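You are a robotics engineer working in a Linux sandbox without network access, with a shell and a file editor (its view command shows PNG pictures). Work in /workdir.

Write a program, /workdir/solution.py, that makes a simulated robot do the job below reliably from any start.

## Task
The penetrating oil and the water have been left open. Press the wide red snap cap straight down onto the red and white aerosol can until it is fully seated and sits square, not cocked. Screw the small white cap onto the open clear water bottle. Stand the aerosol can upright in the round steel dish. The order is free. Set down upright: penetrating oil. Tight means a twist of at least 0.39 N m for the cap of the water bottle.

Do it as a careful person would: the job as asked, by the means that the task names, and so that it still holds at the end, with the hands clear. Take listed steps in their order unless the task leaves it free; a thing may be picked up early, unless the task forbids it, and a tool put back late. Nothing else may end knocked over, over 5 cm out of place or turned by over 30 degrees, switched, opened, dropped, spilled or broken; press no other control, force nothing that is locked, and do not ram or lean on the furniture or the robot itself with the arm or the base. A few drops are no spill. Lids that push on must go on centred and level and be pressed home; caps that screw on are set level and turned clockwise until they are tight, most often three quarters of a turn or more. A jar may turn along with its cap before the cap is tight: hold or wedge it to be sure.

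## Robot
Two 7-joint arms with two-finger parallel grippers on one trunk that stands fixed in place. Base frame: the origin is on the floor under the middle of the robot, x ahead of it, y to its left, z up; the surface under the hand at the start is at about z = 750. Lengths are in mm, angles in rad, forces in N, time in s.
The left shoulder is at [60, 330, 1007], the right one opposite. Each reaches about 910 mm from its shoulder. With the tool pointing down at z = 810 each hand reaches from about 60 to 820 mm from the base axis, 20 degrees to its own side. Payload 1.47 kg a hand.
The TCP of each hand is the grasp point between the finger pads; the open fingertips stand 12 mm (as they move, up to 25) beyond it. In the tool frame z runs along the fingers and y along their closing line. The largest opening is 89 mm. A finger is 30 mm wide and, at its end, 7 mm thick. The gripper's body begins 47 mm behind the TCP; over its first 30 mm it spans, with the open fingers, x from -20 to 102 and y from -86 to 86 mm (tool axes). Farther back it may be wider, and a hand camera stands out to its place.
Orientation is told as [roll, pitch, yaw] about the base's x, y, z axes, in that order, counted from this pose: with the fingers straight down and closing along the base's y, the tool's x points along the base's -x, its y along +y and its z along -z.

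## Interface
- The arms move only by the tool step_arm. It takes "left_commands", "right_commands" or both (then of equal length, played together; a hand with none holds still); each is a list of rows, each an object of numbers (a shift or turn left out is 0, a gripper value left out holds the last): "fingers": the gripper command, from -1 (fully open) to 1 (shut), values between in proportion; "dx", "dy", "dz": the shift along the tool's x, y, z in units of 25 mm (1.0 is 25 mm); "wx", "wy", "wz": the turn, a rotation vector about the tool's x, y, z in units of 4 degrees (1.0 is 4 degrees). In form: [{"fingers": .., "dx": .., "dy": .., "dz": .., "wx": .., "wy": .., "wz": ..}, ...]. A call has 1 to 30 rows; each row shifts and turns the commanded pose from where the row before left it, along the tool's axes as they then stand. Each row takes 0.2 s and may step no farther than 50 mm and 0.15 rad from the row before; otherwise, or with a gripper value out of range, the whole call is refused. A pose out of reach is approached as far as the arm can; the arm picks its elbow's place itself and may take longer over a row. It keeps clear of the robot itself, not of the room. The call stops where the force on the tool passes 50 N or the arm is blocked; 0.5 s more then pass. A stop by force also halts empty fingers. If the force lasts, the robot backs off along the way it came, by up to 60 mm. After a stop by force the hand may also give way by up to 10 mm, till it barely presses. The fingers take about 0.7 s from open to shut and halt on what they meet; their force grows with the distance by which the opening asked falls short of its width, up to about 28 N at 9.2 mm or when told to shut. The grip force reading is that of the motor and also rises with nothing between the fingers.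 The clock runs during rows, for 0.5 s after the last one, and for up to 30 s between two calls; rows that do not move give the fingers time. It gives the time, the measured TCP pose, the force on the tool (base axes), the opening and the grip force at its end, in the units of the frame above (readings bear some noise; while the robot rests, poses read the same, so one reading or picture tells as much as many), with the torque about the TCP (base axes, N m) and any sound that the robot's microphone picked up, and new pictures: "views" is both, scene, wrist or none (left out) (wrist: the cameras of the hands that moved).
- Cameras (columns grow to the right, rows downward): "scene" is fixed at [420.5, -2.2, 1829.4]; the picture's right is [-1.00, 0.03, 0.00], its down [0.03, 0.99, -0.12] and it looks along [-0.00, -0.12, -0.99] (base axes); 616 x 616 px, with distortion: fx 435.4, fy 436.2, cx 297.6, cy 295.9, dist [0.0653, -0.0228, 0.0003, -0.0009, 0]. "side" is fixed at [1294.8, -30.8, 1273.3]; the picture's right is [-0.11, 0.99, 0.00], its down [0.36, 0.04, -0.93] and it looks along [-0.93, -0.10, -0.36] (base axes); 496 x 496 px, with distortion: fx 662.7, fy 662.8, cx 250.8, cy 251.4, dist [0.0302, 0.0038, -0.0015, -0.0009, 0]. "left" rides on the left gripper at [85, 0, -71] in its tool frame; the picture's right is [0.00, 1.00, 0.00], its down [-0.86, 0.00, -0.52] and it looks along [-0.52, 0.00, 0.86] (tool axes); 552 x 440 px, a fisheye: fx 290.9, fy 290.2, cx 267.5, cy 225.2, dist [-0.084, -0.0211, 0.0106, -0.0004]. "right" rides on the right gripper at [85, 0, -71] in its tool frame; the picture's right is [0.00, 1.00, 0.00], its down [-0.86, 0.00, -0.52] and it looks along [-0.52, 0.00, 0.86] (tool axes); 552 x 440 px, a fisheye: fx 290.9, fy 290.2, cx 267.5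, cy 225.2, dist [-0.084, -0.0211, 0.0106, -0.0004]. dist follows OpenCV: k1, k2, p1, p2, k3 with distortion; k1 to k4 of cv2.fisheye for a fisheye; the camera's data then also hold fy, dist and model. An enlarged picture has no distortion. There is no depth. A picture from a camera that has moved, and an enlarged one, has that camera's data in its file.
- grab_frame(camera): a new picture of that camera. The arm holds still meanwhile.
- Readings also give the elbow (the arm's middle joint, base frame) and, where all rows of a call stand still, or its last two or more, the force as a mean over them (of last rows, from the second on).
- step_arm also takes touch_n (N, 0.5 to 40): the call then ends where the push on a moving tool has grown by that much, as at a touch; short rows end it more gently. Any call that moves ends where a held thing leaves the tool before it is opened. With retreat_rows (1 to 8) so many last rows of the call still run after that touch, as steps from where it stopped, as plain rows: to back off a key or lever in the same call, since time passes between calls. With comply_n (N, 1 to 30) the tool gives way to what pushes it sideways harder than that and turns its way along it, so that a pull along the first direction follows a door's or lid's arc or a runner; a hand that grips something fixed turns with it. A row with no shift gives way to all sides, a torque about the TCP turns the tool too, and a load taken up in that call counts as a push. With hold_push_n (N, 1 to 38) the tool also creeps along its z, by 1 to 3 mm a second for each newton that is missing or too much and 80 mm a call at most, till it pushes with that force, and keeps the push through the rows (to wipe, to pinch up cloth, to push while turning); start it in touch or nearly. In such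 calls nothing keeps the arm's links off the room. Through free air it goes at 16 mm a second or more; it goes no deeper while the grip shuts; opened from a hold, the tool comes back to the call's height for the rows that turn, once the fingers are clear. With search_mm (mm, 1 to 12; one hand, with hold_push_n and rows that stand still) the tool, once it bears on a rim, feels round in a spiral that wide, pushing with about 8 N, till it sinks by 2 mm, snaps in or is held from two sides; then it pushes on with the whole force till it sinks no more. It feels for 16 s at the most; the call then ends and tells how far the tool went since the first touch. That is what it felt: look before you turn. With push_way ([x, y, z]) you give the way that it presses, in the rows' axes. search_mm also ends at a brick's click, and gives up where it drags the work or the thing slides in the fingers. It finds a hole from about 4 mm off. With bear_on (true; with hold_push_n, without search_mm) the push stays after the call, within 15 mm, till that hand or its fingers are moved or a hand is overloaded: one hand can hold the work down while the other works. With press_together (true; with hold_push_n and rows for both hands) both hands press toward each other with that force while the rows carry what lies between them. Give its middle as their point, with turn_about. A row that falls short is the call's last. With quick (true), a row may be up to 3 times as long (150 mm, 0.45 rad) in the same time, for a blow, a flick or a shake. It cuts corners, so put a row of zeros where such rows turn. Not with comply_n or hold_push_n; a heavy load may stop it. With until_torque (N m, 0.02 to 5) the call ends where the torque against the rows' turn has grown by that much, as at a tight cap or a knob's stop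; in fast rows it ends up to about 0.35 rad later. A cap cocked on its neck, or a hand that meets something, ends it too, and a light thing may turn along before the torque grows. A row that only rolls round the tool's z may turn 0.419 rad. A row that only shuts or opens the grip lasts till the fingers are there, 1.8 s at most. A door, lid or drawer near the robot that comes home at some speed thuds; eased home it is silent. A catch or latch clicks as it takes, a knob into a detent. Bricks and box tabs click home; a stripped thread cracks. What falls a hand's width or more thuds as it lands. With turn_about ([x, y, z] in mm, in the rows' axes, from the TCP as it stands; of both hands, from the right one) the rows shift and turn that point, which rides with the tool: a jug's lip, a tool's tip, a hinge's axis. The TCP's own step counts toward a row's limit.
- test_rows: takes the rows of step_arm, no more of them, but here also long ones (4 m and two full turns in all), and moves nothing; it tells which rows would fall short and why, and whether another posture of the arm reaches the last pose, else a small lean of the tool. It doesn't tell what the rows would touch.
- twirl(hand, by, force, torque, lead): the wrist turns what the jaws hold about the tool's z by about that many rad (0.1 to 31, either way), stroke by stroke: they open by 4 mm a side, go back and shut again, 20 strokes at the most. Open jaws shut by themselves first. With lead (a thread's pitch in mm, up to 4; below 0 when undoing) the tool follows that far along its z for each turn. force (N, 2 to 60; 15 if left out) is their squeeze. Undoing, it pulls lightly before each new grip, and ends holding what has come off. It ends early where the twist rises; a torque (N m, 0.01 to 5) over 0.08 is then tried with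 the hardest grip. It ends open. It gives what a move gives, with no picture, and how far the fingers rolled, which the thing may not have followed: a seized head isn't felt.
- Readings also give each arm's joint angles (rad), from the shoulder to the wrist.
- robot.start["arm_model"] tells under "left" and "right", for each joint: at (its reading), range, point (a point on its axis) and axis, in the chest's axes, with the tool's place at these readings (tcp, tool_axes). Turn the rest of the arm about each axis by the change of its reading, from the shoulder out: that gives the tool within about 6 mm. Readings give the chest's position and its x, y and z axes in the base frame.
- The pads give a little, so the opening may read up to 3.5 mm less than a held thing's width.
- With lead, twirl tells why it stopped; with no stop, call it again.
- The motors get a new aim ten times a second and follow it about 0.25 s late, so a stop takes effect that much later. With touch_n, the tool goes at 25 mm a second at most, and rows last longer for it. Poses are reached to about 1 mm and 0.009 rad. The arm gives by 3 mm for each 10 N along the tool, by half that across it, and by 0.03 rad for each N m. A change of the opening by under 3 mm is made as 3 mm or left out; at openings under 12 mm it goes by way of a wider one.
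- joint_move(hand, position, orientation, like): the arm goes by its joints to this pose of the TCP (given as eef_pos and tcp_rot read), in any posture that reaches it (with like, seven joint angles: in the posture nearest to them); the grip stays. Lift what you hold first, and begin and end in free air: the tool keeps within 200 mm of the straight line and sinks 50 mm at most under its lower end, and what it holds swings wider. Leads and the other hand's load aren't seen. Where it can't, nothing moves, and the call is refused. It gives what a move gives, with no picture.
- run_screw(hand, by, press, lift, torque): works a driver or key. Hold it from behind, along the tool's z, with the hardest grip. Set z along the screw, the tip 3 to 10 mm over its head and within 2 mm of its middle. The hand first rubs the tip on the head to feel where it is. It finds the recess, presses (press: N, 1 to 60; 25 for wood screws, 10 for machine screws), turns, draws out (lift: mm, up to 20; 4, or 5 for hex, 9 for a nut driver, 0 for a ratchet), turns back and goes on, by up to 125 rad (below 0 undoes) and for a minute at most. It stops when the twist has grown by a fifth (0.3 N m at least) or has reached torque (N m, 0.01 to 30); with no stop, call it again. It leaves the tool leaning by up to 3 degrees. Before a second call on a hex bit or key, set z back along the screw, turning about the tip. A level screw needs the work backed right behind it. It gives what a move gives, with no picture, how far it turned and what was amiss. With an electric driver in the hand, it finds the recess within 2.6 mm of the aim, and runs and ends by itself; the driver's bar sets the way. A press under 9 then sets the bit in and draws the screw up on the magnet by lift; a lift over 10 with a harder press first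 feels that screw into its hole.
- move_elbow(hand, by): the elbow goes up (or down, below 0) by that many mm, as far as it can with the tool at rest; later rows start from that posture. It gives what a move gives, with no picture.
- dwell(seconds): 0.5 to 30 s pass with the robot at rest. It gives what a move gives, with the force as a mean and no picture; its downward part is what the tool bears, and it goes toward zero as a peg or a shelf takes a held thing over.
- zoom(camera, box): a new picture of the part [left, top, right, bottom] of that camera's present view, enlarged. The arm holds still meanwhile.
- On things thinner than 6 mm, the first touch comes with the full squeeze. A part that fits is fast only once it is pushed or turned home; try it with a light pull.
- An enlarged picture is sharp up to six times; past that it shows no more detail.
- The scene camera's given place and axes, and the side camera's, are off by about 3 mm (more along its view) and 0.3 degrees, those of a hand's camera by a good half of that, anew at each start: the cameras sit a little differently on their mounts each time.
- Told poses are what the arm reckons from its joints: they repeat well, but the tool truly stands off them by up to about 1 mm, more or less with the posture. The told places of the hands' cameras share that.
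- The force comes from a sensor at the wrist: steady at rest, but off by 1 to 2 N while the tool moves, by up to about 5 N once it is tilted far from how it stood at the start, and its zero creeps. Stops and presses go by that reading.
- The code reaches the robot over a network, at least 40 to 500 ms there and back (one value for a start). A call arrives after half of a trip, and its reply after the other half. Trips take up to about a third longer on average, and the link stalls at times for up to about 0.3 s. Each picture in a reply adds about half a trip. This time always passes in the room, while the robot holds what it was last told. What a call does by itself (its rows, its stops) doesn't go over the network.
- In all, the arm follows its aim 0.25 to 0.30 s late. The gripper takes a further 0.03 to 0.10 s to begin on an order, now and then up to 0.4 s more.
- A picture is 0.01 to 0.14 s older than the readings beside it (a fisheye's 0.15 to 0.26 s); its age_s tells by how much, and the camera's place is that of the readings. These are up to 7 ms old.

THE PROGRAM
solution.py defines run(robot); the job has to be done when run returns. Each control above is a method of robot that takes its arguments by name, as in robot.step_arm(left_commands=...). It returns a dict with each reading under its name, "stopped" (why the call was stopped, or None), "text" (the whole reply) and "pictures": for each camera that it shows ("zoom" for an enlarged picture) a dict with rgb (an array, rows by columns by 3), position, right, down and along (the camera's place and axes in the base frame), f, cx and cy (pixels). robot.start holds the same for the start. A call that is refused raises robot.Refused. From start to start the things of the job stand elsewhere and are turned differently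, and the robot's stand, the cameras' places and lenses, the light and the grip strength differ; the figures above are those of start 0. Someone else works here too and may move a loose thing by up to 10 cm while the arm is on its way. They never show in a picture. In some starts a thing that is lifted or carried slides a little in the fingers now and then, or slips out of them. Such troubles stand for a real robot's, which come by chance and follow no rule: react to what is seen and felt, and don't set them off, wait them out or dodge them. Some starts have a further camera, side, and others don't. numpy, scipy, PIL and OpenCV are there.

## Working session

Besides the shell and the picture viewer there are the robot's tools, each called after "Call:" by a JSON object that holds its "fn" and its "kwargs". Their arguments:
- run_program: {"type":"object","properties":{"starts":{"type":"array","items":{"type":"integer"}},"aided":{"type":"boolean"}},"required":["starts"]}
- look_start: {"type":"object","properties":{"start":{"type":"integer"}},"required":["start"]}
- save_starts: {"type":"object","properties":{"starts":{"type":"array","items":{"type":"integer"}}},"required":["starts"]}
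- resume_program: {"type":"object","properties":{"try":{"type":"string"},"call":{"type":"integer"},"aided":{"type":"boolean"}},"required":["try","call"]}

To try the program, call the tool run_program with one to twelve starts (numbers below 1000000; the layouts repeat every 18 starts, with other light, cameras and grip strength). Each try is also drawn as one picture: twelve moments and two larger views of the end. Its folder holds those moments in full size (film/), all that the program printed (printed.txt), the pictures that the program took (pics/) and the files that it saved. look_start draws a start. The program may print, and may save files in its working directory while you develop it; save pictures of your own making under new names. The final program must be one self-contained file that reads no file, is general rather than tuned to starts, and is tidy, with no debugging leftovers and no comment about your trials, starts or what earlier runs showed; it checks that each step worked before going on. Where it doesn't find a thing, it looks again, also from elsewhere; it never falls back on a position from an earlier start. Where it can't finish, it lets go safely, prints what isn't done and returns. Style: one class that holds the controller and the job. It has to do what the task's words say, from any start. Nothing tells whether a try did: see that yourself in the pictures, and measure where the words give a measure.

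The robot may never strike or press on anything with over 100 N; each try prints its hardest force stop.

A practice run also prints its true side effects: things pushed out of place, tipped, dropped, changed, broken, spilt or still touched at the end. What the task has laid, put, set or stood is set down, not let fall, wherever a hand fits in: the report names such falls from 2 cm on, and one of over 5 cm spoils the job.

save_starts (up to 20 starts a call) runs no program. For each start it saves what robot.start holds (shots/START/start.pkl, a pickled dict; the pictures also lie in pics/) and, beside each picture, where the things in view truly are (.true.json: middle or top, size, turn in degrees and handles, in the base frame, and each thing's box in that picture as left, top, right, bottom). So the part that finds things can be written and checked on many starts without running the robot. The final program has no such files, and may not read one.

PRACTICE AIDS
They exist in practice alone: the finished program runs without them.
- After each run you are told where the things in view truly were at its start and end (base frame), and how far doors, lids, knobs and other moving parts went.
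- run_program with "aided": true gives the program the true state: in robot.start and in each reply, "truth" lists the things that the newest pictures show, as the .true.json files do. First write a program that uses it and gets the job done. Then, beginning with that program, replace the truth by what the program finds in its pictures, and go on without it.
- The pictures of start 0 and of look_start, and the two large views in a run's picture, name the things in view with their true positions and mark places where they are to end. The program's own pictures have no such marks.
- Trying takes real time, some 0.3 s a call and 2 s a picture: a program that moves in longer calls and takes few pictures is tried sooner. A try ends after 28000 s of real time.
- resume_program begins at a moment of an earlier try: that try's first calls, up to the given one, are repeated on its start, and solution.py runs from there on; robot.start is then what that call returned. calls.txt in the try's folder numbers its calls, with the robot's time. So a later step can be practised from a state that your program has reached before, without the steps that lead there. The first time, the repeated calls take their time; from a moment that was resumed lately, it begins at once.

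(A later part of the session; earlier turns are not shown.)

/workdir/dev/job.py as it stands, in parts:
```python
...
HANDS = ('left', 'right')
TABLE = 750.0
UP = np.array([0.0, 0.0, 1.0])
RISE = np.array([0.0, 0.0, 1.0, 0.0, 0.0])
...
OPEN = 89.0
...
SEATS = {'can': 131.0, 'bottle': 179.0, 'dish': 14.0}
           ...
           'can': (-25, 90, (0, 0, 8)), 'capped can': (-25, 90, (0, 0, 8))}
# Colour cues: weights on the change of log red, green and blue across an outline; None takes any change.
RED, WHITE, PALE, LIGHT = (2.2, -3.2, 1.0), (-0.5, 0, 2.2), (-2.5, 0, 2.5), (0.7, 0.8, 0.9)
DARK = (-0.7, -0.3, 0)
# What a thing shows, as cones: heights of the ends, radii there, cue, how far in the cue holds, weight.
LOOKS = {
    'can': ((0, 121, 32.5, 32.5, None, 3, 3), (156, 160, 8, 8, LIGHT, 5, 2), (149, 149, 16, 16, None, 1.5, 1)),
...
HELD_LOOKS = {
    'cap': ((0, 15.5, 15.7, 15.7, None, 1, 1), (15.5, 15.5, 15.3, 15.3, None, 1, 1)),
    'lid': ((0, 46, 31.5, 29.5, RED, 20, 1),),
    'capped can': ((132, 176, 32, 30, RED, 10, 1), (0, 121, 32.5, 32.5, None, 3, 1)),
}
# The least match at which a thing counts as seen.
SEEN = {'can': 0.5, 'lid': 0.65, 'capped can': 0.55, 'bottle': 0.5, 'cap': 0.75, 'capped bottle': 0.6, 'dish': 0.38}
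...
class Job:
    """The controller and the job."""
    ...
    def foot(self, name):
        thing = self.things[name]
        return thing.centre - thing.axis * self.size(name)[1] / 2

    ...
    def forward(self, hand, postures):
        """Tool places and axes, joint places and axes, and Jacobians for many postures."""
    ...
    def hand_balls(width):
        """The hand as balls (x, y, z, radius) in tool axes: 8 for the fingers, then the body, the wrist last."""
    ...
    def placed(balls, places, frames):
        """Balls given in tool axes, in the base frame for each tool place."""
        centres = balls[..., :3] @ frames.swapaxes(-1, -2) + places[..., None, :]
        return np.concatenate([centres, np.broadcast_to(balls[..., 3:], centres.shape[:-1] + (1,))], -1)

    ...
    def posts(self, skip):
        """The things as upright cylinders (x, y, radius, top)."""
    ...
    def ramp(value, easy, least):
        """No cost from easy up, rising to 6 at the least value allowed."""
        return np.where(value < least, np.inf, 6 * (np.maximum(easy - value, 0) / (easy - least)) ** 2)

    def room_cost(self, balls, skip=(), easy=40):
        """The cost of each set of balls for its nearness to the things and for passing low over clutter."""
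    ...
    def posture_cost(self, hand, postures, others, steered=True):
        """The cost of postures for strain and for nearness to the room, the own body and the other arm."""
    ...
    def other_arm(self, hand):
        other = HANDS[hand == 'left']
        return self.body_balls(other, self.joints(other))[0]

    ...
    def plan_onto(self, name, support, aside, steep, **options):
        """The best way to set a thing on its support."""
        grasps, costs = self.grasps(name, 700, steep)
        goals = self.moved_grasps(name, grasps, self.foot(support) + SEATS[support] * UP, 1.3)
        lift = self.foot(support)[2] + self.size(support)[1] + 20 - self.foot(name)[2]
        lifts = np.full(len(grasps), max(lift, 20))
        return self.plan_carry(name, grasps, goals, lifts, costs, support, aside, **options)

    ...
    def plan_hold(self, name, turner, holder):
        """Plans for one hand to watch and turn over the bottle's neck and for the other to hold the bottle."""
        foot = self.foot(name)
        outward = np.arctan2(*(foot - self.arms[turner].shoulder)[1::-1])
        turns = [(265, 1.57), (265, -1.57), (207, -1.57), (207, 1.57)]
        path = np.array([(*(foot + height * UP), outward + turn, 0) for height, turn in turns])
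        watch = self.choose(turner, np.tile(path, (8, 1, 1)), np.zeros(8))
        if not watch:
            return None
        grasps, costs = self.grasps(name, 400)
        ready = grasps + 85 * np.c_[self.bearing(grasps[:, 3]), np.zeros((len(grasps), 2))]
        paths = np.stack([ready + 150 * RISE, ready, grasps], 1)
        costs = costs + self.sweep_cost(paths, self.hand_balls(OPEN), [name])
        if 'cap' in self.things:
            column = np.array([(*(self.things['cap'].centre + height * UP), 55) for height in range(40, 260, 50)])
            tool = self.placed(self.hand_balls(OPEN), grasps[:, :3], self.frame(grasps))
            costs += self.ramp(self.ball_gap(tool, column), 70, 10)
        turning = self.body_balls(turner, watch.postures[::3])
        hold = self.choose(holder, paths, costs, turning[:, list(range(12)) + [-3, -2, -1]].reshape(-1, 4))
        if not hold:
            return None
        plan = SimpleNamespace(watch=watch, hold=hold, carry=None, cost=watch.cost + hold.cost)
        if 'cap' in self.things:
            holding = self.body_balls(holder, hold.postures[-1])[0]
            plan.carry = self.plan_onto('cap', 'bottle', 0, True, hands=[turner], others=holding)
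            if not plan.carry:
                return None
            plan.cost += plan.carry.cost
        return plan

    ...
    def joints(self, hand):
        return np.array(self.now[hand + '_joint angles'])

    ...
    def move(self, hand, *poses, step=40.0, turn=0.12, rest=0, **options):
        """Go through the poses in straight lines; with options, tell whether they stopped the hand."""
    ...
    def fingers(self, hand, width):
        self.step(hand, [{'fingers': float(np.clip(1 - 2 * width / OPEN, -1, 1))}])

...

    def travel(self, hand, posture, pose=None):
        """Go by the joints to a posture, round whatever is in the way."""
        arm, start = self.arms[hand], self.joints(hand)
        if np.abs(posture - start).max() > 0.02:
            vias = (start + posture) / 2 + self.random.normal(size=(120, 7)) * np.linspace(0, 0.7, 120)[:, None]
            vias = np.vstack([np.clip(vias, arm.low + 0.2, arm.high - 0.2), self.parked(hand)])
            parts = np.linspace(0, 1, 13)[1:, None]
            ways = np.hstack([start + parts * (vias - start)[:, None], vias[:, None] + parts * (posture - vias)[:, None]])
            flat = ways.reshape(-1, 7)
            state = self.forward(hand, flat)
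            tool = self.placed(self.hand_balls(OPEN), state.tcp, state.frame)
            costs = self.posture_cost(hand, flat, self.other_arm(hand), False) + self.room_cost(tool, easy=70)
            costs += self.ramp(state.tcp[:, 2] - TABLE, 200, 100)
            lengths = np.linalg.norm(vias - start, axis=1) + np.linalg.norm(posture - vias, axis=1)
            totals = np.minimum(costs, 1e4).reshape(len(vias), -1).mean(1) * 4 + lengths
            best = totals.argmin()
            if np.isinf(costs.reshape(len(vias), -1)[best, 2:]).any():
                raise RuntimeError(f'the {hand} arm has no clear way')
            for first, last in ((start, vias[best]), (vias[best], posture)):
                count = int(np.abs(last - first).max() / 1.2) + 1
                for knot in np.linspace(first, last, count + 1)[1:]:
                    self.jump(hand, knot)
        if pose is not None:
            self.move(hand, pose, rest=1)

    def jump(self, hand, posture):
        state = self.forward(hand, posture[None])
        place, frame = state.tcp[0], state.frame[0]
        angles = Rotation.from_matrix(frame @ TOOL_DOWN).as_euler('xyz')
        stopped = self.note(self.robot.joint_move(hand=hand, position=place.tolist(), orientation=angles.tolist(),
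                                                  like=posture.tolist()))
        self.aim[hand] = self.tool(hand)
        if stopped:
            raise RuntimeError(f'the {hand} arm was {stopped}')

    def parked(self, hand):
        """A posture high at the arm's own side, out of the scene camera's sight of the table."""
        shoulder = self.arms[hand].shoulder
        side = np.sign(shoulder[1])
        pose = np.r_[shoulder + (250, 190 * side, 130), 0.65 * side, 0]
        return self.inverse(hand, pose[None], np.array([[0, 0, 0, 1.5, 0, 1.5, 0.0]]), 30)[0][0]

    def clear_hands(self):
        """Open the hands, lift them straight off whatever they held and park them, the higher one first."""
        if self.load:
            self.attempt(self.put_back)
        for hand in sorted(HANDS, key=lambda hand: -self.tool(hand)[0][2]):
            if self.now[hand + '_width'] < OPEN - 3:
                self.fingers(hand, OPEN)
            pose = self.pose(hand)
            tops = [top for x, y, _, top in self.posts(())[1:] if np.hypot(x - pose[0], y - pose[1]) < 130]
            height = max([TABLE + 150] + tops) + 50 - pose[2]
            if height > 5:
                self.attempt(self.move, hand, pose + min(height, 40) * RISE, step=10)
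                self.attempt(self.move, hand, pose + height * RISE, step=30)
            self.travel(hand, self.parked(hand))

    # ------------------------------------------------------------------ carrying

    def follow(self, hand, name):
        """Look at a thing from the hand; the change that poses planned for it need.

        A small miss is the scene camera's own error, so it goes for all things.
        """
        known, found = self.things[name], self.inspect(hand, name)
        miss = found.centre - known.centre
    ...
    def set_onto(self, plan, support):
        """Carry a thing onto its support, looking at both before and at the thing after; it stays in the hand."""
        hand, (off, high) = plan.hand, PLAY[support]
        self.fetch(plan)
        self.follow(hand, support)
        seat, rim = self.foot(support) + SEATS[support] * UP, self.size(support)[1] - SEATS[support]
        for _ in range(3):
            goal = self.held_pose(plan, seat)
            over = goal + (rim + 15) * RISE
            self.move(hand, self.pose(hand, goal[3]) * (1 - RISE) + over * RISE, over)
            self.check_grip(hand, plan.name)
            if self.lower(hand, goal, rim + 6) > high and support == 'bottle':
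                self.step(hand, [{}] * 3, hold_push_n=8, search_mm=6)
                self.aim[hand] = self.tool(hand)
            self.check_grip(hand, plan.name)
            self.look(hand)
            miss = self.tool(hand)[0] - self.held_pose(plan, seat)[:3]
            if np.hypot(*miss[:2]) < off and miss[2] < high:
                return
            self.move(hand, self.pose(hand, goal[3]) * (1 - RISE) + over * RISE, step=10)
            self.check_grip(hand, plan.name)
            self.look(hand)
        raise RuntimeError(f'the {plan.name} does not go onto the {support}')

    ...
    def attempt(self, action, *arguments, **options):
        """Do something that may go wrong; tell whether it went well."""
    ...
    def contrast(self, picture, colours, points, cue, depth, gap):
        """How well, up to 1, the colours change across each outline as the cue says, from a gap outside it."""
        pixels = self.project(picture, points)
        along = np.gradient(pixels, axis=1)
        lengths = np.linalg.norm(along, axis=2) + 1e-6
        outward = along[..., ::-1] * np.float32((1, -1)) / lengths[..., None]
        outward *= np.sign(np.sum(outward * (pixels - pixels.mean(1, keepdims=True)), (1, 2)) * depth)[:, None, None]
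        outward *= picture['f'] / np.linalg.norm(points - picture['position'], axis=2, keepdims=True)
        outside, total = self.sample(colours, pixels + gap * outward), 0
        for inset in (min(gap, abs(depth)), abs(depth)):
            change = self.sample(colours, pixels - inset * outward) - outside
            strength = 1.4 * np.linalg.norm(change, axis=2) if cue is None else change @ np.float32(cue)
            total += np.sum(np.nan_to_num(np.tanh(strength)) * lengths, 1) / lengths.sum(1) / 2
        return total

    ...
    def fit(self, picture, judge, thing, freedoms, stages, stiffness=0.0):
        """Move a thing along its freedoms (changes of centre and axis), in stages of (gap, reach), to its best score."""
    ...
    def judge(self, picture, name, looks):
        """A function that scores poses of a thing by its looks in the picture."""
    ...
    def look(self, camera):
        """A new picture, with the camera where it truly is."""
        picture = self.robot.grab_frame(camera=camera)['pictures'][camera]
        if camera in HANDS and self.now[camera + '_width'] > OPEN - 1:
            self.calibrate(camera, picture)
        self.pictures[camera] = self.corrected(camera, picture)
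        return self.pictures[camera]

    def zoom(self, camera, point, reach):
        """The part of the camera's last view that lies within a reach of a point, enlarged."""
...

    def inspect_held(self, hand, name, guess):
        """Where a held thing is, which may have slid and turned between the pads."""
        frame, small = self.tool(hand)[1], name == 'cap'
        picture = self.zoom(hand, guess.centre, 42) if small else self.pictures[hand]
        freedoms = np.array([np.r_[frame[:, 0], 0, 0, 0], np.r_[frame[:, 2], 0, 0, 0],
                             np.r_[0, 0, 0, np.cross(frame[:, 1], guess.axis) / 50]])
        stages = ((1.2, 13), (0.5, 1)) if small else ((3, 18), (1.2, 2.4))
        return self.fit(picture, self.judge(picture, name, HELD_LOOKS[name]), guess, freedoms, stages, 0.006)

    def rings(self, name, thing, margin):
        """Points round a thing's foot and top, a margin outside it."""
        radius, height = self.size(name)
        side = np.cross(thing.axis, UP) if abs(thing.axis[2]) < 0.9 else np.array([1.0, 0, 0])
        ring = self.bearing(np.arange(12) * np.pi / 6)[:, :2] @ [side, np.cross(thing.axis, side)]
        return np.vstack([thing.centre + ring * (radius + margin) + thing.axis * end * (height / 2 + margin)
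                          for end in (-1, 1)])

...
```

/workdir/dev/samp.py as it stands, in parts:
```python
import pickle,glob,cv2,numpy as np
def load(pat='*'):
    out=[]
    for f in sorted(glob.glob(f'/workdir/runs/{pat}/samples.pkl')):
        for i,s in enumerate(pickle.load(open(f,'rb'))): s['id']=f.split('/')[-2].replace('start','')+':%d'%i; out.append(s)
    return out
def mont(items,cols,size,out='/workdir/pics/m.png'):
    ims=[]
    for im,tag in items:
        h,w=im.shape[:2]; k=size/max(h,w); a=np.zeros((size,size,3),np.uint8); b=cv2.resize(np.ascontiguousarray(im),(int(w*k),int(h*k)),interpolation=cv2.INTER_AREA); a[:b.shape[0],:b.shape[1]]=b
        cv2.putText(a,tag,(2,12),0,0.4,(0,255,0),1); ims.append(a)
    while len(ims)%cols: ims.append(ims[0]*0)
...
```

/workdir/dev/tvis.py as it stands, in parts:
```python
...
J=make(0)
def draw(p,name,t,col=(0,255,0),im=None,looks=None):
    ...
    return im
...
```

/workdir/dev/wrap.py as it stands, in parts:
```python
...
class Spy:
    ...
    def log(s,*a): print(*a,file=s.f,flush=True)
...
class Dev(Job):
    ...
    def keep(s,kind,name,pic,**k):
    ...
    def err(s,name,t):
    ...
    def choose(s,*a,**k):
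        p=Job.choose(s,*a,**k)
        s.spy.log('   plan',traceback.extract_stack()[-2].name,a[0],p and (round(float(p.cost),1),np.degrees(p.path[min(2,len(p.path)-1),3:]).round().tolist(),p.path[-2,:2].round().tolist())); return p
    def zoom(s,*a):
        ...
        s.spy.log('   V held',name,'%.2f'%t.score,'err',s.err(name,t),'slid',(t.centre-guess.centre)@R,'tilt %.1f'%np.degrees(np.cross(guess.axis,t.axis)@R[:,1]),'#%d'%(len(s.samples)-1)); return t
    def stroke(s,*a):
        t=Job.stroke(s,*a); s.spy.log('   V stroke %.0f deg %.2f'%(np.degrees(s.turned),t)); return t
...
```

View /workdir/runs/019_start163/film.png

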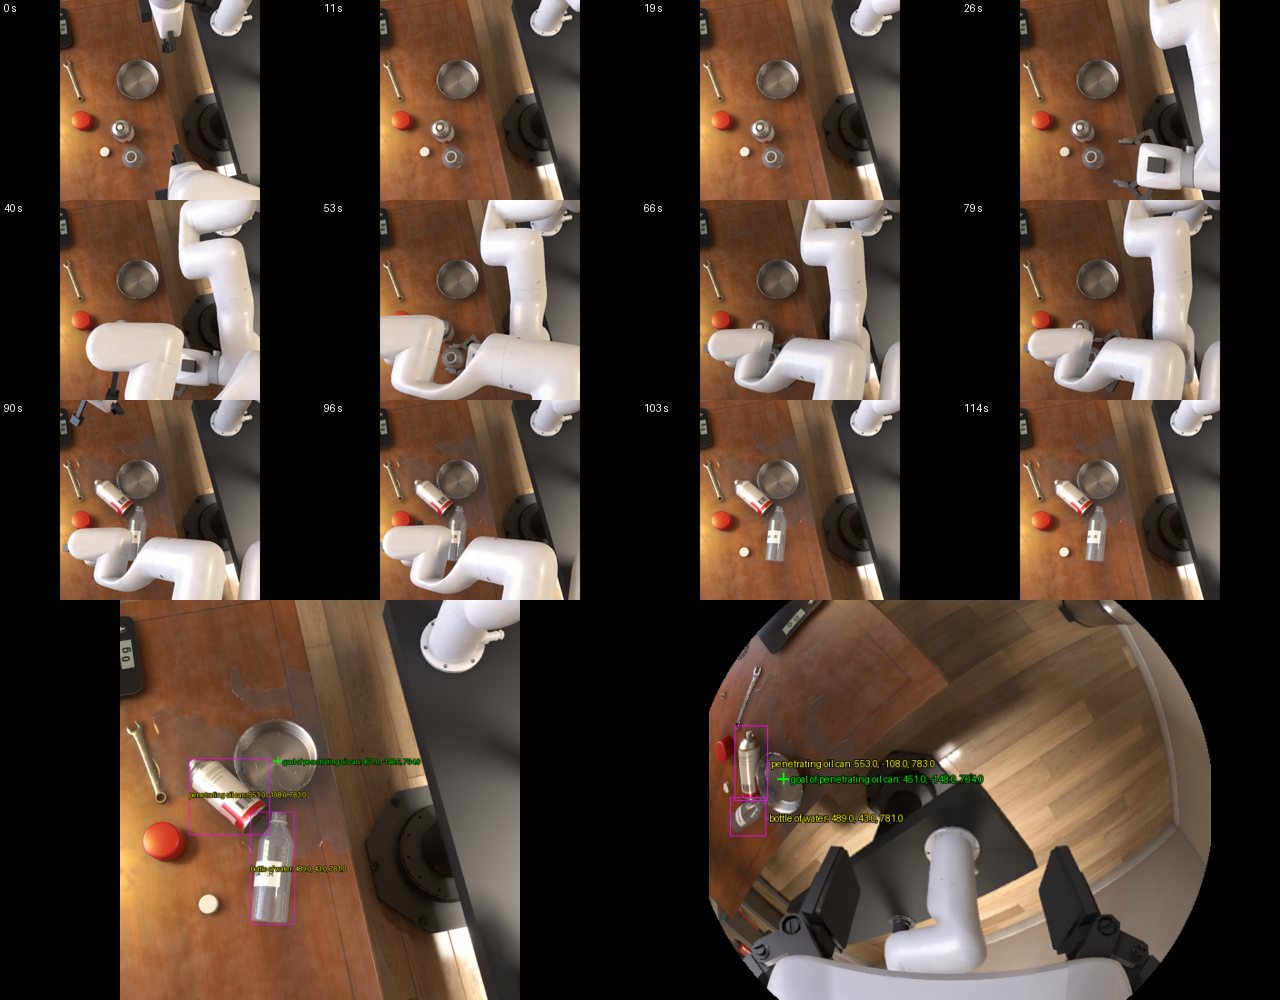

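```bash
cd /workdir/dev; cat > theld.py <<'E'
from tvis import *
import job
S=[s for s in pickle.load(open('/tmp/S.pkl','rb')) if s['kind']=='heldzoom']
for s in S:
    x,R=s['tool']; c,a=s['guess']; s['guess']=NS(centre=x+R@c,axis=R@a)
S+=[s for s in load('0[12][9012345]*') if s['kind']=='held' and s['name']=='cap' and 'found' in s]
def run(looks,stages,stiff,show=False):
    it=[];E=[]
    for s in S:
        x,R=s['tool']; g=s['guess']; p=s['pic']; p['position']=np.array(p['position'])
        free=np.array([np.r_[R[:,0],0,0,0],np.r_[R[:,2],0,0,0],np.r_[0,0,0,np.cross(R[:,1],g.axis)/50]])
        f=J.fit(p,J.judge(p,'cap',looks),g,free,stages,stiff); e=(f.centre-s['truth']['cap']['centre'])@R; tl=np.degrees(np.cross(g.axis,f.axis)@R[:,1])
        E.append((e[0],e[2],tl,f.score)); it.append((draw(p,'cap',f,looks=looks),s['id']+' %.1f %.1f %.0f'%E[-1][:3]))
    if show: mont(it,5,380)
    return np.array(E)
if __name__=='__main__':
    for gain in (1.4,4,8):
        L=((0,15.5,15.7,15.7,gain,1,1),(15.5,15.5,15.3,15.3,gain,1,1))
        for st in (((1.2,13),(.5,1)),((.8,12),(.4,.8))):
            print(gain,st); print(run(L,st,.006,gain==4 and st[0][0]==.8).T)
E
python3 - <<'E'
s=open('job.py').read()
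s=s.replace("strength = 1.4 * np.linalg.norm(change, axis=2) if cue is None else change @ np.float32(cue)","strength = change @ np.float32(cue) if np.ndim(cue) else cue * np.linalg.norm(change, axis=2)")
s=s.replace("; None takes any change.","; a single one takes any change.").replace("DARK = (-0.7, -0.3, 0)","DARK, EDGE, FAINT = (-0.7, -0.3, 0), 1.4, 4.0")
a=s.index("LOOKS = {"); b=s.index("# The least match")
s=s[:a]+s[a:b].replace("None","EDGE")+s[b:]
open('job.py','w').write(s)
E
time python3 theld.py
```

```text
1.4 ((1.2, 13), (0.5, 1))
[[  1.04   1.03   0.81  -1.24   0.8   -0.68   2.8    6.59  -1.94]
 [ -0.32  -1.7   -1.3    0.16  -2.3   -2.1   -3.22 -11.17   1.93]
 [  0.24   0.01  -0.23   0.    -1.71   0.69   2.11  -7.02   2.84]
 [  0.63   0.49   0.64   0.66   0.52   0.62   0.54   0.44   0.43]]
1.4 ((0.8, 12), (0.4, 0.8))
[[ 1.19  1.19  0.56 -0.96  1.5  -0.38  3.2   0.16 -2.27]
 [-0.5  -1.86 -0.94 -0.09 -3.04 -2.34 -3.64 -1.02  2.4 ]
 [-0.18  0.   -0.32  0.14 -1.42  0.78  2.52 -2.02  2.93]
 [ 0.62  0.48  0.63  0.64  0.49  0.62  0.52  0.37  0.4 ]]
4 ((1.2, 13), (0.5, 1))
[[ 0.84  0.53 -0.13 -1.38  6.7  -1.38 -0.02  3.72 -1.62]
 [-0.19 -1.05 -0.22  0.45 -7.03 -1.24  0.09 -4.58  0.66]
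 [-0.    0.18 -0.38  0.71 -0.55  0.6  -1.15  0.28  0.3 ]
 [ 0.88  0.77  0.84  0.89  0.81  0.88  0.79  0.69  0.76]]
4 ((0.8, 12), (0.4, 0.8))
[[ 0.91  0.63  0.16 -1.28  0.5  -0.62  0.08 -0.08 -1.23]
 [-0.26 -1.18 -0.46  0.31 -2.16 -2.02  0.24 -0.9   0.24]
 [-0.18  0.14 -0.32  0.23 -1.92  0.73 -0.82 -2.56  0.41]
 [ 0.87  0.76  0.84  0.87  0.7   0.87  0.74  0.66  0.76]]
8 ((1.2, 13), (0.5, 1))
[[ 0.79  0.47 -0.34 -1.45  6.2  -0.83 -0.19 -1.8  -1.7 ]
 [-0.14 -0.99  0.05  0.6  -6.74 -1.8  -0.08  1.08  0.6 ]
 [-0.04  0.18 -0.4   0.3   0.87  0.96  1.61 -3.08  0.  ]
 [ 0.96  0.91  0.93  0.96  0.88  0.96  0.91  0.84  0.9 ]]
8 ((0.8, 12), (0.4, 0.8))
[[ 0.79  0.51  0.16 -1.32  0.26 -0.5   0.08 -1.2  -1.55]
 [-0.26 -1.06 -0.46  0.47  0.04 -2.02  0.16  0.26  0.44]
 [-0.18  0.   -0.32  0.28 -1.47  0.64 -0.69 -2.84  0.28]
 [ 0.95  0.9   0.93  0.95  0.83  0.95  0.88  0.81  0.89]]
real	0m19.155s
user	0m19.580s
sys	0m0.495s
```

View /workdir/pics/m.png

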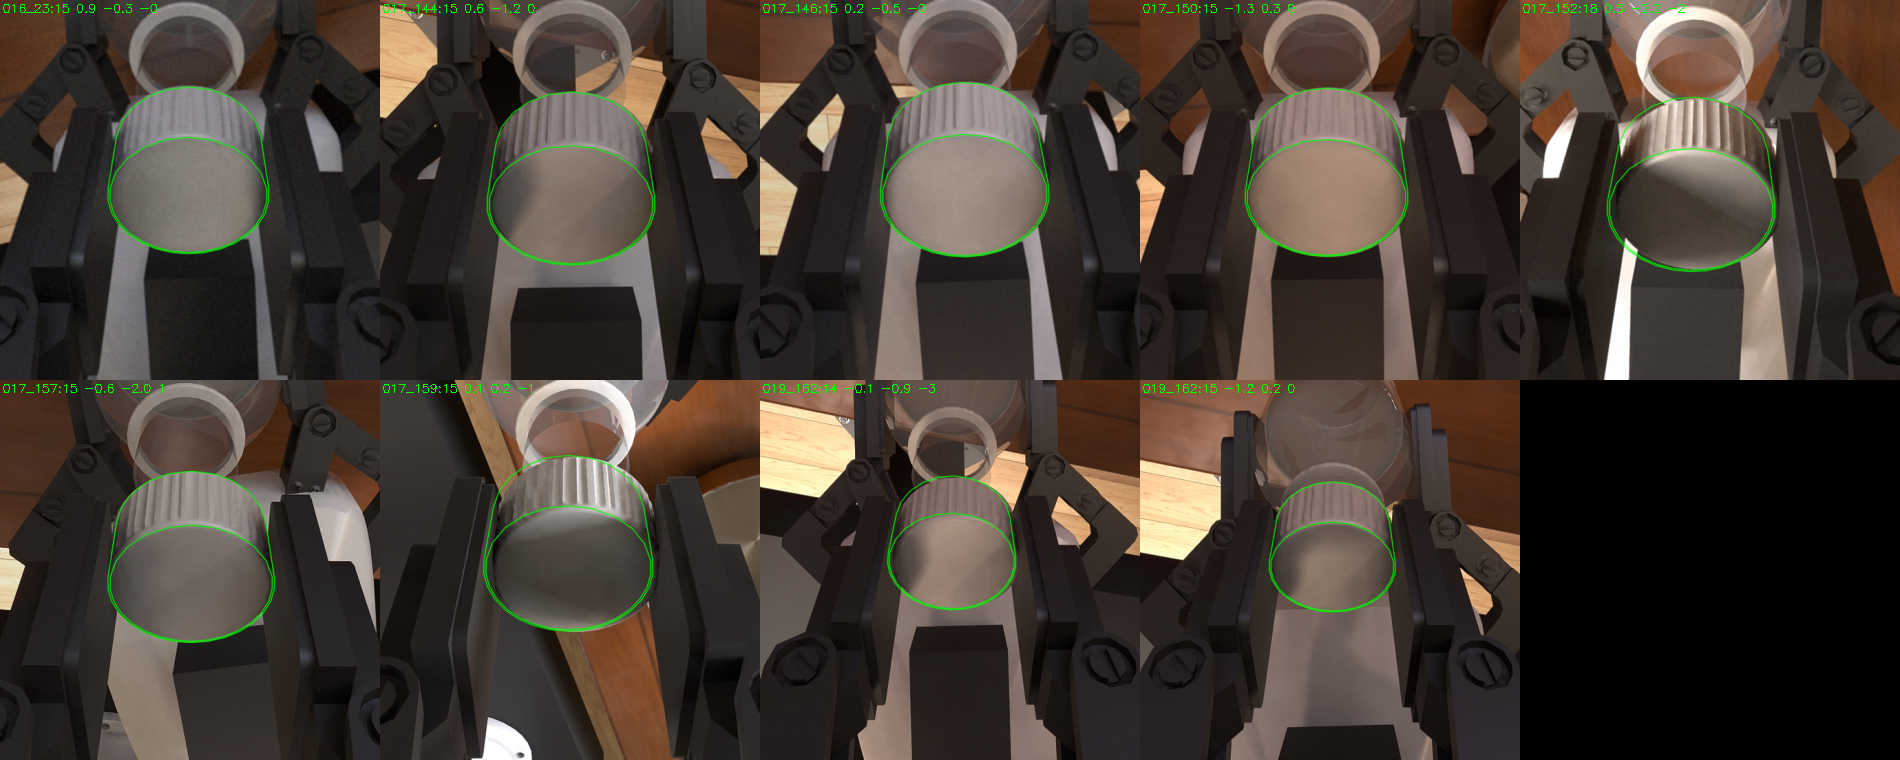

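```bash
cd /workdir/dev; python3 - <<'E'
s=open('job.py').read()
s=s.replace("DARK, EDGE, FAINT = (-0.7, -0.3, 0), 1.4, 4.0","DARK, EDGE, FAINT = (-0.7, -0.3, 0), 1.4, 6.0")
s=s.replace("""    'cap': ((0, 15.5, 15.7, 15.7, EDGE, 1, 1), (15.5, 15.5, 15.3, 15.3, EDGE, 1, 1)),
""","""    'cap': ((0, 15.5, 15.7, 15.7, FAINT, 1, 1), (15.5, 15.5, 15.3, 15.3, FAINT, 1, 1)),
    'bottle': ((172, 173, 16, 16, LIGHT, 1.5, 1), (173, 173, 12.5, 12.5, LIGHT, -1.5, 1)),
""")
a=s.index("    def inspect_held"); b=s.index("    def rings")
s=s[:a]+'''    def inspect_neck(self, hand):
        """Where exactly the neck is of the bottle that the other hand holds."""
        self.look(hand)
        picture = self.zoom(hand, self.foot('bottle') + SEATS['bottle'] * UP, 45)
        return self.fit(picture, self.judge(picture, 'bottle', HELD_LOOKS['bottle']), self.things['bottle'],
                        np.eye(6)[:2], ((1.2, 10), (0.5, 1)), 0.003)

    def inspect_held(self, hand, name, guess):
        """Where a held thing is, which may have slid and turned between the pads."""
        frame, gap = self.tool(hand)[1], 0.8 if name == 'cap' else 2.0
        picture = self.zoom(hand, guess.centre, 42) if name == 'cap' else self.pictures[hand]
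        match = self.judge(picture, name, HELD_LOOKS[name])
        freedoms = np.vstack([np.r_[0, 0, 0, np.cross(frame[:, 1], guess.axis) / 50],
                              np.c_[frame.T[[0, 2, 1]], np.zeros((3, 3))]])
        rough = self.fit(picture, match, guess, freedoms[:3], ((gap, 8 + 5 * gap),), 0.006)
        return self.fit(picture, match, rough, freedoms, ((0.6 * gap, 1.8 * gap),), 0.006)

'''+s[b:]
s=s.replace("""        self.follow(hand, support)
        seat,""","""        if support == 'bottle':
            self.things[support] = self.inspect_neck(hand)
        else:
            self.follow(hand, support)
        seat,""")
s=s.replace("self.plan_onto('cap', 'bottle', 0, True,","self.plan_onto('cap', 'bottle', 15, True,")
a=s.index("    def travel("); b=s.index("    def jump(")
s=s[:a]+'''    def travel(self, hand, posture, pose=None):
        """Go by the joints to a posture, round whatever is in the way."""
        arm, start = self.arms[hand], self.joints(hand)
        if np.abs(posture - start).max() > 0.02:
            vias = (start + posture) / 2 + self.random.normal(size=(160, 7)) * np.linspace(0, 0.7, 160)[:, None]
            vias = np.vstack([np.clip(vias, arm.low + 0.2, arm.high - 0.2), self.parked(hand)])
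            parts = np.linspace(0, 1, 17)[1:, None]
            ways = np.hstack([start + parts * (vias - start)[:, None], vias[:, None] + parts * (posture - vias)[:, None]])
            flat = ways.reshape(-1, 7)
            state = self.forward(hand, flat)
            tool = self.placed(self.hand_balls(OPEN), state.tcp, state.frame)
            costs = (self.posture_cost(hand, flat, self.other_arm(hand), False) + self.room_cost(tool, easy=90)
                     + self.ramp((tool[..., 2] - tool[..., 3]).min(1) - TABLE, 230, 60))
            totals = (4 * costs.reshape(len(vias), -1).mean(1)
                      + np.linalg.norm(vias - start, axis=1) + np.linalg.norm(posture - vias, axis=1))
            if np.isinf(totals.min()):
                raise RuntimeError(f'the {hand} arm has no clear way')
            via = vias[totals.argmin()]
            for first, last in ((start, via), (via, posture)):
                count = int(np.abs(last - first).max() / 0.9) + 1
                for knot in np.linspace(first, last, count + 1)[1:]:
                    self.jump(hand, knot)
        if pose is not None:
            self.move(hand, pose, rest=1)

'''+s[b:]
a=s.index("    def clear_hands("); b=s.index("    # ------------------------------------------------------------------ carrying")
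s=s[:a]+'''    def withdraw(self, hand):
        """Open a hand, lift it straight up till it is over everything near it, and park it."""
        if self.now[hand + '_width'] < OPEN - 3:
            self.fingers(hand, OPEN)
        pose, balls = self.pose(hand), self.placed(self.hand_balls(OPEN), *self.tool(hand))
        tops = [top for x, y, _, top in self.posts(())[1:] if np.hypot(x - pose[0], y - pose[1]) < 220]
        height = max([TABLE + 150] + tops) + 30 - (balls[:, 2] - balls[:, 3]).min()
        if height > 5:
            self.attempt(self.move, hand, pose + min(height, 40) * RISE, step=10)
            self.attempt(self.move, hand, pose + height * RISE, step=30)
        self.travel(hand, self.parked(hand))

    def clear_hands(self):
        """Put back any load and withdraw the hands, first the one whose wrist is higher."""
        if self.load:
            self.attempt(self.put_back)
        first, second = sorted(HANDS, key=lambda hand: -self.forward(hand, self.joints(hand)[None]).points[0, 5, 2])
        cleared = self.attempt(self.withdraw, first)
        self.withdraw(second)
        if not cleared:
            self.withdraw(first)

'''+s[b:]
open('job.py','w').write(s)
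w=open('wrap.py').read()
w=w.replace("np.degrees(p.path[min(2,len(p.path)-1),3:]).round().tolist(),p.path[-2,:2]","np.degrees(p.path[min(2,len(p.path)-1),3:]).round().tolist(),p.path[-min(2,len(p.path)),:2]")
w=w.replace("    def stroke(s,*a):","""    def inspect_neck(s,hand):
        t=Job.inspect_neck(s,hand); s.keep('neck','bottle',s.lastzoom,tool=s.tool(hand),found=t)
        s.spy.log('   V neck %.2f'%t.score,'err',s.err('bottle',t),'miss',t.centre-s.things['bottle'].centre,'#%d'%(len(s.samples)-1)); return t
    def stroke(s,*a):""")
open('wrap.py','w').write(w)
E
sed -n '/def travel/,/def jump/p' job.py | head -3; python3 -c "import wrap"
```

```text
    def travel(self, hand, posture, pose=None):
        """Go by the joints to a posture, round whatever is in the way."""
        arm, start = self.arms[hand], self.joints(hand)
```

```bash
cd /workdir/dev; python3 - <<'E'
s=open('job.py').read()
old=s[s.index("            costs = (self.posture_cost(hand, flat"):s.index("            if np.isinf(totals.min()):")]
new='''            strain = self.posture_cost(hand, flat, self.other_arm(hand), False).reshape(len(vias), -1)
            strain[:, :2] = np.minimum(strain[:, :2], 30)
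            room = self.room_cost(tool, easy=90) + self.ramp((tool[..., 2] - tool[..., 3]).min(1) - TABLE, 230, 60)
            totals = (4 * (strain + room.reshape(strain.shape)).mean(1)
                      + np.linalg.norm(vias - start, axis=1) + np.linalg.norm(posture - vias, axis=1))
'''
s=s.replace(old,new)
open('job.py','w').write(s)
E
cat > /workdir/dev/rep.sh <<'E'
#!/bin/bash
# rep.sh RUN : compact report of a run
for d in /workdir/runs/$1_*; do echo "== $(basename $d)"; grep -h "!!\|V neck\|V held\|V stroke\|Error\|thud\|posture off" $d/log.txt | sed 's/^ *V //' | cut -c1-${2:-120}; done
E
chmod +x rep.sh
```

```text
(no output)
```

Call:
{"fn": "run_program", "kwargs": {"starts": [163,166,173,179], "aided": true}}

```text
start 163: the program ran to its end; ended at 313 s after 202 calls; force stops 0; side effects: none; picture: runs/020_start163/film.png
truly, at the start (base frame, mm): penetrating oil can middle [531.0, 33.0, 831.0], turned 2.0 degrees; bottle of water middle [512.0, 126.0, 844.0], turned 126.0 degrees; nipple dish top [451.0, -148.0, 764.0], turned 172.0 degrees; steel parts dish middle [451.0, -148.0, 771.0], turned 172.0 degrees; cap of the water bottle middle [610.0, 80.0, 758.0], turned -90.0 degrees
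truly, at the end (base frame, mm): penetrating oil can middle [451.0, -150.0, 845.0], turned -3.0 degrees; bottle of water middle [513.0, 127.0, 844.0], turned 125.0 degrees; nipple dish top [451.0, -148.0, 764.0], turned 172.0 degrees
truly, parts that move: spoke 2 anticlockwise of the valve hole turns from 0 (shut) to 25 (open) degrees: -0 at the start, -0 to -0 on the way, -0 at the end; spoke 12 anticlockwise of the valve hole turns from 0 (shut) to 25 (open) degrees: 0 at the start, 0 to 0 on the way, 0 at the end; sprockets on the hub turns from 0 (shut) to 360 (open) degrees: -0 at the start, -0 to -0 on the way, -0 at the end; kitchen scale tare button slides from 0 (shut) to 2 (open) mm: -0 at the start, -0 to -0 on the way, -0 at the end; spoke 6 anticlockwise of the valve hole turns from 0 (shut) to 25 (open) degrees: -0 at the start, -0 to -0 on the way, -0 at the end; spoke 8 anticlockwise of the valve hole turns from 0 (shut) to 25 (open) degrees: 0 at the start, 0 to 0 on the way, 0 at the end; spoke 10 anticlockwise of the valve hole turns from 0 (shut) to 25 (open) degrees: 0 at the start, 0 to 0 on the way, 0 at the end
[178] the lid has turned in the fingers

start 166: the program ran to its end; ended at 415 s after 485 calls; force stops 0; side effects: none; picture: runs/020_start166/film.png
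truly, at the start (base frame, mm): penetrating oil can middle [589.0, -41.0, 831.0], turned -105.0 degrees; bottle of water middle [471.0, 49.0, 844.0], turned -47.0 degrees; nipple dish top [506.0, -216.0, 764.0], turned 109.0 degrees; steel parts dish middle [506.0, -216.0, 771.0], turned 109.0 degrees; cap of the water bottle middle [660.0, -20.0, 758.0], turned -90.0 degrees
truly, at the end (base frame, mm): penetrating oil can middle [589.0, -42.0, 831.0], turned -105.0 degrees; bottle of water middle [471.0, 49.0, 844.0], turned -47.0 degrees; nipple dish top [506.0, -216.0, 764.0], turned 109.0 degrees
truly, parts that move: kitchen scale tare button slides from 0 (shut) to 2 (open) mm: -0 at the start, -0 to -0 on the way, -0 at the end; spoke 8 anticlockwise of the valve hole turns from 0 (shut) to 25 (open) degrees: 0 at the start, 0 to 0 on the way, 0 at the end; spoke 6 anticlockwise of the valve hole turns from 0 (shut) to 25 (open) degrees: -0 at the start, -0 to -0 on the way, -0 at the end; spoke 4 anticlockwise of the valve hole turns from 0 (shut) to 25 (open) degrees: -0 at the start, -0 to -0 on the way, -0 at the end; spoke 2 anticlockwise of the valve hole turns from 0 (shut) to 25 (open) degrees: -0 at the start, -0 to -0 on the way, -0 at the end; spoke 28 anticlockwise of the valve hole turns from 0 (shut) to 25 (open) degrees: -0 at the start, -0 to -0 on the way, -0 at the end; spoke 27 anticlockwise of the valve hole turns from 0 (shut) to 25 (open) degrees: -0 at the start, -0 to -0 on the way, -0 at the end; spoke 26 anticlockwise of the valve hole turns from 0 (shut) to 25 (open) degrees: -0 at the start, -0 to -0 on the way, -0 at the end
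[13] no way is open for the next step
[13] no way is open for the next step
[13] no way is open for the next step
[72] the capped can has been moved
[91] the capped can has been moved
[112] the capped can is not where it was
[141] the right hand touched something on its way
[174] the right hand touched something on its way
[207] the right hand touched something on its way
[217] no way is open for the next step
[217] no way is open for the next step
[217] no way is open for the next step
[260] the capped can is not where it was
[280] the capped can is not where it was
[307] the lid does not sit down on the can
[334] the right hand touched something on its way
[364] the right hand touched something on its way
[397] the right hand touched something on its way
[407] Not done: the water bottle is not screwed shut
[407] Not done: the lid is not pressed home on the can
[407] Not done: the can does not stand in the dish

start 173: the program ran to its end; ended at 320 s after 234 calls; force stops 0; side effects: none; picture: runs/020_start173/film.png
truly, at the start (base frame, mm): penetrating oil can middle [779.0, -39.0, 831.0], turned 14.0 degrees; bottle of water middle [542.0, 105.0, 844.0], turned 101.0 degrees; nipple dish top [422.0, -72.0, 764.0], turned -118.0 degrees; steel parts dish middle [422.0, -72.0, 771.0], turned -118.0 degrees; cap of the water bottle middle [610.0, 80.0, 758.0], turned -90.0 degrees; lid middle [670.0, -40.0, 773.0], turned -90.0 degrees
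truly, at the end (base frame, mm): penetrating oil can middle [425.0, -72.0, 845.0], turned 1.0 degrees; bottle of water middle [543.0, 107.0, 844.0], turned 98.0 degrees; nipple dish top [422.0, -72.0, 764.0], turned -118.0 degrees
truly, parts that move: spoke 4 anticlockwise of the valve hole turns from 0 (shut) to 25 (open) degrees: -0 at the start, -0 to -0 on the way, -0 at the end; spoke 6 anticlockwise of the valve hole turns from 0 (shut) to 25 (open) degrees: -0 at the start, -0 to -0 on the way, -0 at the end; spoke 2 anticlockwise of the valve hole turns from 0 (shut) to 25 (open) degrees: -0 at the start, -0 to -0 on the way, -0 at the end; spoke 8 anticlockwise of the valve hole turns from 0 (shut) to 25 (open) degrees: 0 at the start, 0 to 0 on the way, 0 at the end; spoke 1 anticlockwise of the valve hole turns from 0 (shut) to 25 (open) degrees: -0 at the start, -0 to -0 on the way, -0 at the end; spoke 28 anticlockwise of the valve hole turns from 0 (shut) to 25 (open) degrees: -0 at the start, -0 to -0 on the way, -0 at the end; spoke 26 anticlockwise of the valve hole turns from 0 (shut) to 25 (open) degrees: -0 at the start, -0 to -0 on the way, -0 at the end; wheel axle turns from 0 (shut) to 360 (open) degrees: 0 at the start, 0 to 0 on the way, 0 at the end

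start 179: the program ran to its end; ended at 346 s after 237 calls; force stops 0; side effects: none; picture: runs/020_start179/film.png
truly, at the start (base frame, mm): penetrating oil can middle [814.0, -166.0, 831.0], turned -145.0 degrees; bottle of water middle [491.0, 45.0, 844.0], turned 158.0 degrees; nipple dish top [357.0, -201.0, 764.0], turned -89.0 degrees; steel parts dish middle [357.0, -201.0, 771.0], turned -89.0 degrees; cap of the water bottle middle [560.0, 30.0, 758.0], turned -90.0 degrees; lid middle [620.0, -90.0, 773.0], turned -90.0 degrees; spanner middle [635.0, -250.0, 754.0], turned -78.0 degrees; spoke nipple middle [694.0, 326.0, 878.0], turned 31.0 degrees
truly, at the end (base frame, mm): penetrating oil can middle [357.0, -200.0, 845.0], turned -142.0 degrees; bottle of water middle [490.0, 46.0, 844.0], turned 157.0 degrees; nipple dish top [357.0, -201.0, 764.0], turned -89.0 degrees; lid middle [357.0, -200.0, 917.0], turned -82.0 degrees
truly, parts that move: spoke 6 anticlockwise of the valve hole turns from 0 (shut) to 25 (open) degrees: -0 at the start, -0 to -0 on the way, -0 at the end; spoke 4 anticlockwise of the valve hole turns from 0 (shut) to 25 (open) degrees: -0 at the start, -0 to -0 on the way, -0 at the end; spoke 5 anticlockwise of the valve hole turns from 0 (shut) to 25 (open) degrees: 0 at the start, 0 to 0 on the way, 0 at the end; spoke 8 anticlockwise of the valve hole turns from 0 (shut) to 25 (open) degrees: 0 at the start, 0 to 0 on the way, 0 at the end; spoke 2 anticlockwise of the valve hole turns from 0 (shut) to 25 (open) degrees: -0 at the start, -0 to -0 on the way, -0 at the end; spoke 3 anticlockwise of the valve hole turns from 0 (shut) to 25 (open) degrees: -0 at the start, -0 to -0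 on the way, -0 at the end; kitchen scale tare button slides from 0 (shut) to 2 (open) mm: -0 at the start, -0 to -0 on the way, -0 at the end; spoke 7 anticlockwise of the valve hole turns from 0 (shut) to 25 (open) degrees: 0 at the start, 0 to 0 on the way, 0 at the end
```

```bash
cd /workdir; grep "V find\|V survey\|plan " runs/020_start166/log.txt | head -18 | cut -c1-250; dev/rep.sh 020 | grep -v "^!! no way\|touched" | head -60; cd dev; cat > show.py <<'E'
from tvis import *
import job
def show(pat,ids=None,f=None,cols=5,size=380):
    S=load(pat); it=[]
    for s in S:
        k=int(s['id'].split(':')[1])
        if (ids and k not in ids) or (f and not f(s)): continue
        t=s.get('found') or s.get('known'); im=s['pic']['rgb']
        if t is not None: im=draw(s['pic'],s['name'],t,looks=job.HELD_LOOKS[s['name']] if s['kind'] in('held','neck') else None)
        it.append((im,'%s %s %.2f'%(s['id'],s['name'],getattr(t,'score',0))))
    mont(it[:40],cols,size)
if __name__=='__main__': show(sys.argv[1],[int(v) for v in sys.argv[2:]],cols=min(5,len(sys.argv)-2))
E
python3 show.py 020_start166 0 1 2 3 4 5 6 7 8 9
```

```text
   V find scene dish  0.80 [ 504. -217.  771.] [-1.5, -0.5, 0.0]
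   V find scene cap  0.97 [658. -20. 758.] [-1.9, -0.4, 0.0]
   V find scene capped bottle  0.50 [629.  11. 846.] [158.2, -38.5, 2.0]
   V find scene bottle  0.86 [469.  48. 844.] [-2.3, -0.6, 0.0]
   V find scene lid  0.87 [ 718. -140.  773.] None
   V find scene capped can  0.51 [ 687. -109.  838.] [98.0, -67.7, 7.0]
   V find scene can  0.73 [588. -42. 830.] [-1.1, -0.6, -0.5]
   V survey {'dish': ([504.0, -217.0, 771.0], 0.8, ''), 'cap': ([658.0, -20.0, 758.0], 0.97, ''), 'bottle': ([469.0, 48.0, 844.0], 0.86, ''), 'lid': ([718.0, -140.0, 773.0], 0.87, ''), 'can': ([588.0, -42.0, 830.0], 0.73, '')} [0. 0. 0.]
   plan plan_hold left (0.5, [-125.0, 0.0], [469.0, 48.0])
   plan plan_hold right (0.6, [-172.0, -68.0], [380.0, 37.0])
   plan <genexpr> left None
   plan plan_hold right (0.5, [-47.0, 0.0], [469.0, 48.0])
   plan plan_hold left (0.6, [-168.0, -68.0], [381.0, 30.0])
   plan <genexpr> right None
   plan <genexpr> left None
   plan <genexpr> right None
   V find scene dish  0.81 [ 504. -217.  771.] [-1.5, -0.5, 0.0]
   V find scene cap  0.97 [658. -20. 758.] [-1.9, -0.4, 0.0]
== 020_start163
neck 0.73 err [1.2, 1.2, 0.0] miss [1.47 0.91 0.  ] #14
held cap 0.92 err [0.6, 0.9, 0.6] slid [-0.68 -0.36  0.12] tilt 0.3 #15
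held cap 0.91 err [-0.6, 1.5, -0.9] slid [-1.42 -0.14  0.89] tilt -0.0 #16
stroke 160 deg 0.00
stroke 256 deg 0.60
held lid 0.67 err [0.1, 1.0, -6.4] slid [-0.36  1.56  2.96] tilt -9.9 #30
held lid 0.76 err [-3.2, 4.5, -1.1] slid [ 4.  0. -4.] tilt -17.9 #31
!! the lid has turned in the fingers
held lid 0.84 err [0.6, 1.0, -1.9] slid [-0.    0.36  1.52] tilt -7.2 #45
held lid 0.89 err [0.8, 3.0, 2.3] slid [ 2.68  0.72 -3.04] tilt -6.8 #46
held capped can 0.55 err [0.7, 0.9, 6.1] slid [-0.84  0.84  0.84] tilt -1.3 #60
held capped can 0.47 err [-0.1, -0.5, 2.1] slid [-0.36  0.84  4.76] tilt 1.8 #61
== 020_start166
held lid 0.87 err [0.9, 0.3, -3.7] slid [0.24 0.36 4.36] tilt -13.4 #50
held lid 0.86 err [0.4, 3.5, 1.2] slid [ 3.64  0.84 -0.24] tilt -12.6 #51
held lid 0.84 err [-0.1, 3.3, 1.5] slid [ 3.64  0.36 -0.6 ] tilt -12.1 #52
held lid 0.87 err [0.1, 3.4, 0.8] slid [ 4.    0.36 -0.6 ] tilt -13.8 #53
!! the capped can has been moved
!! the capped can has been moved
!! the capped can is not where it was
!! the capped can is not where it was
!! the capped can is not where it was
!! the lid does not sit down on the can
!! Not done: the water bottle is not screwed shut
!! Not done: the lid is not pressed home on the can
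!! Not done: the can does not stand in the dish
== 020_start173
neck 0.68 err [0.2, -1.5, 0.0] miss [3.18 2.83 0.  ] #27
held cap 0.91 err [-0.9, -0.8, 0.0] slid [-0.46  0.22  0.66] tilt -3.4 #28
held cap 0.91 err [-0.7, -1.3, -0.6] slid [-0.58  0.36  0.92] tilt -2.7 #29
stroke 160 deg 0.00
stroke 255 deg 0.60
held lid 0.93 err [0.8, 1.0, -0.9] slid [-0.48 -1.2   1.04] tilt -3.3 #43
held lid 0.95 err [2.0, -0.2, 3.5] slid [ 3.4  -0.84 -3.16] tilt -0.9 #44
held capped can 0.59 err [-0.8, -0.4, 4.3] slid [-1.08 -0.72  3.4 ] tilt -0.3 #69
held capped can 0.59 err [-0.4, -0.7, 4.4] slid [-1.64 -0.84  3.04] tilt -0.5 #70
== 020_start179
neck 0.76 err [-1.4, -0.2, 0.0] miss [-2.52 -2.16  0.  ] #27
held cap 0.93 err [-0.5, 0.3, 2.1] slid [ 0.91 -1.08 -1.71] tilt 1.3 #28
held cap 0.92 err [-2.0, -0.2, 0.8] slid [ 0.58 -1.3  -1.14] tilt 0.3 #29
stroke 160 deg 0.00
stroke 247 deg 0.56
held lid 0.93 err [-0.5, 1.2, -1.2] slid [-0.16 -0.36  0.96] tilt -3.9 #43
held lid 0.96 err [1.2, 0.8, 3.3] slid [ 3.4  -0.84 -2.96] tilt -1.4 #44
held capped can 0.56 err [-0.1, -0.0, 2.9] slid [-1.76  0.    4.32] tilt -0.7 #72
held capped can 0.48 err [-2.0, -0.1, 3.5] slid [ 0.44 -0.    3.4 ] tilt 2.3 #73
```

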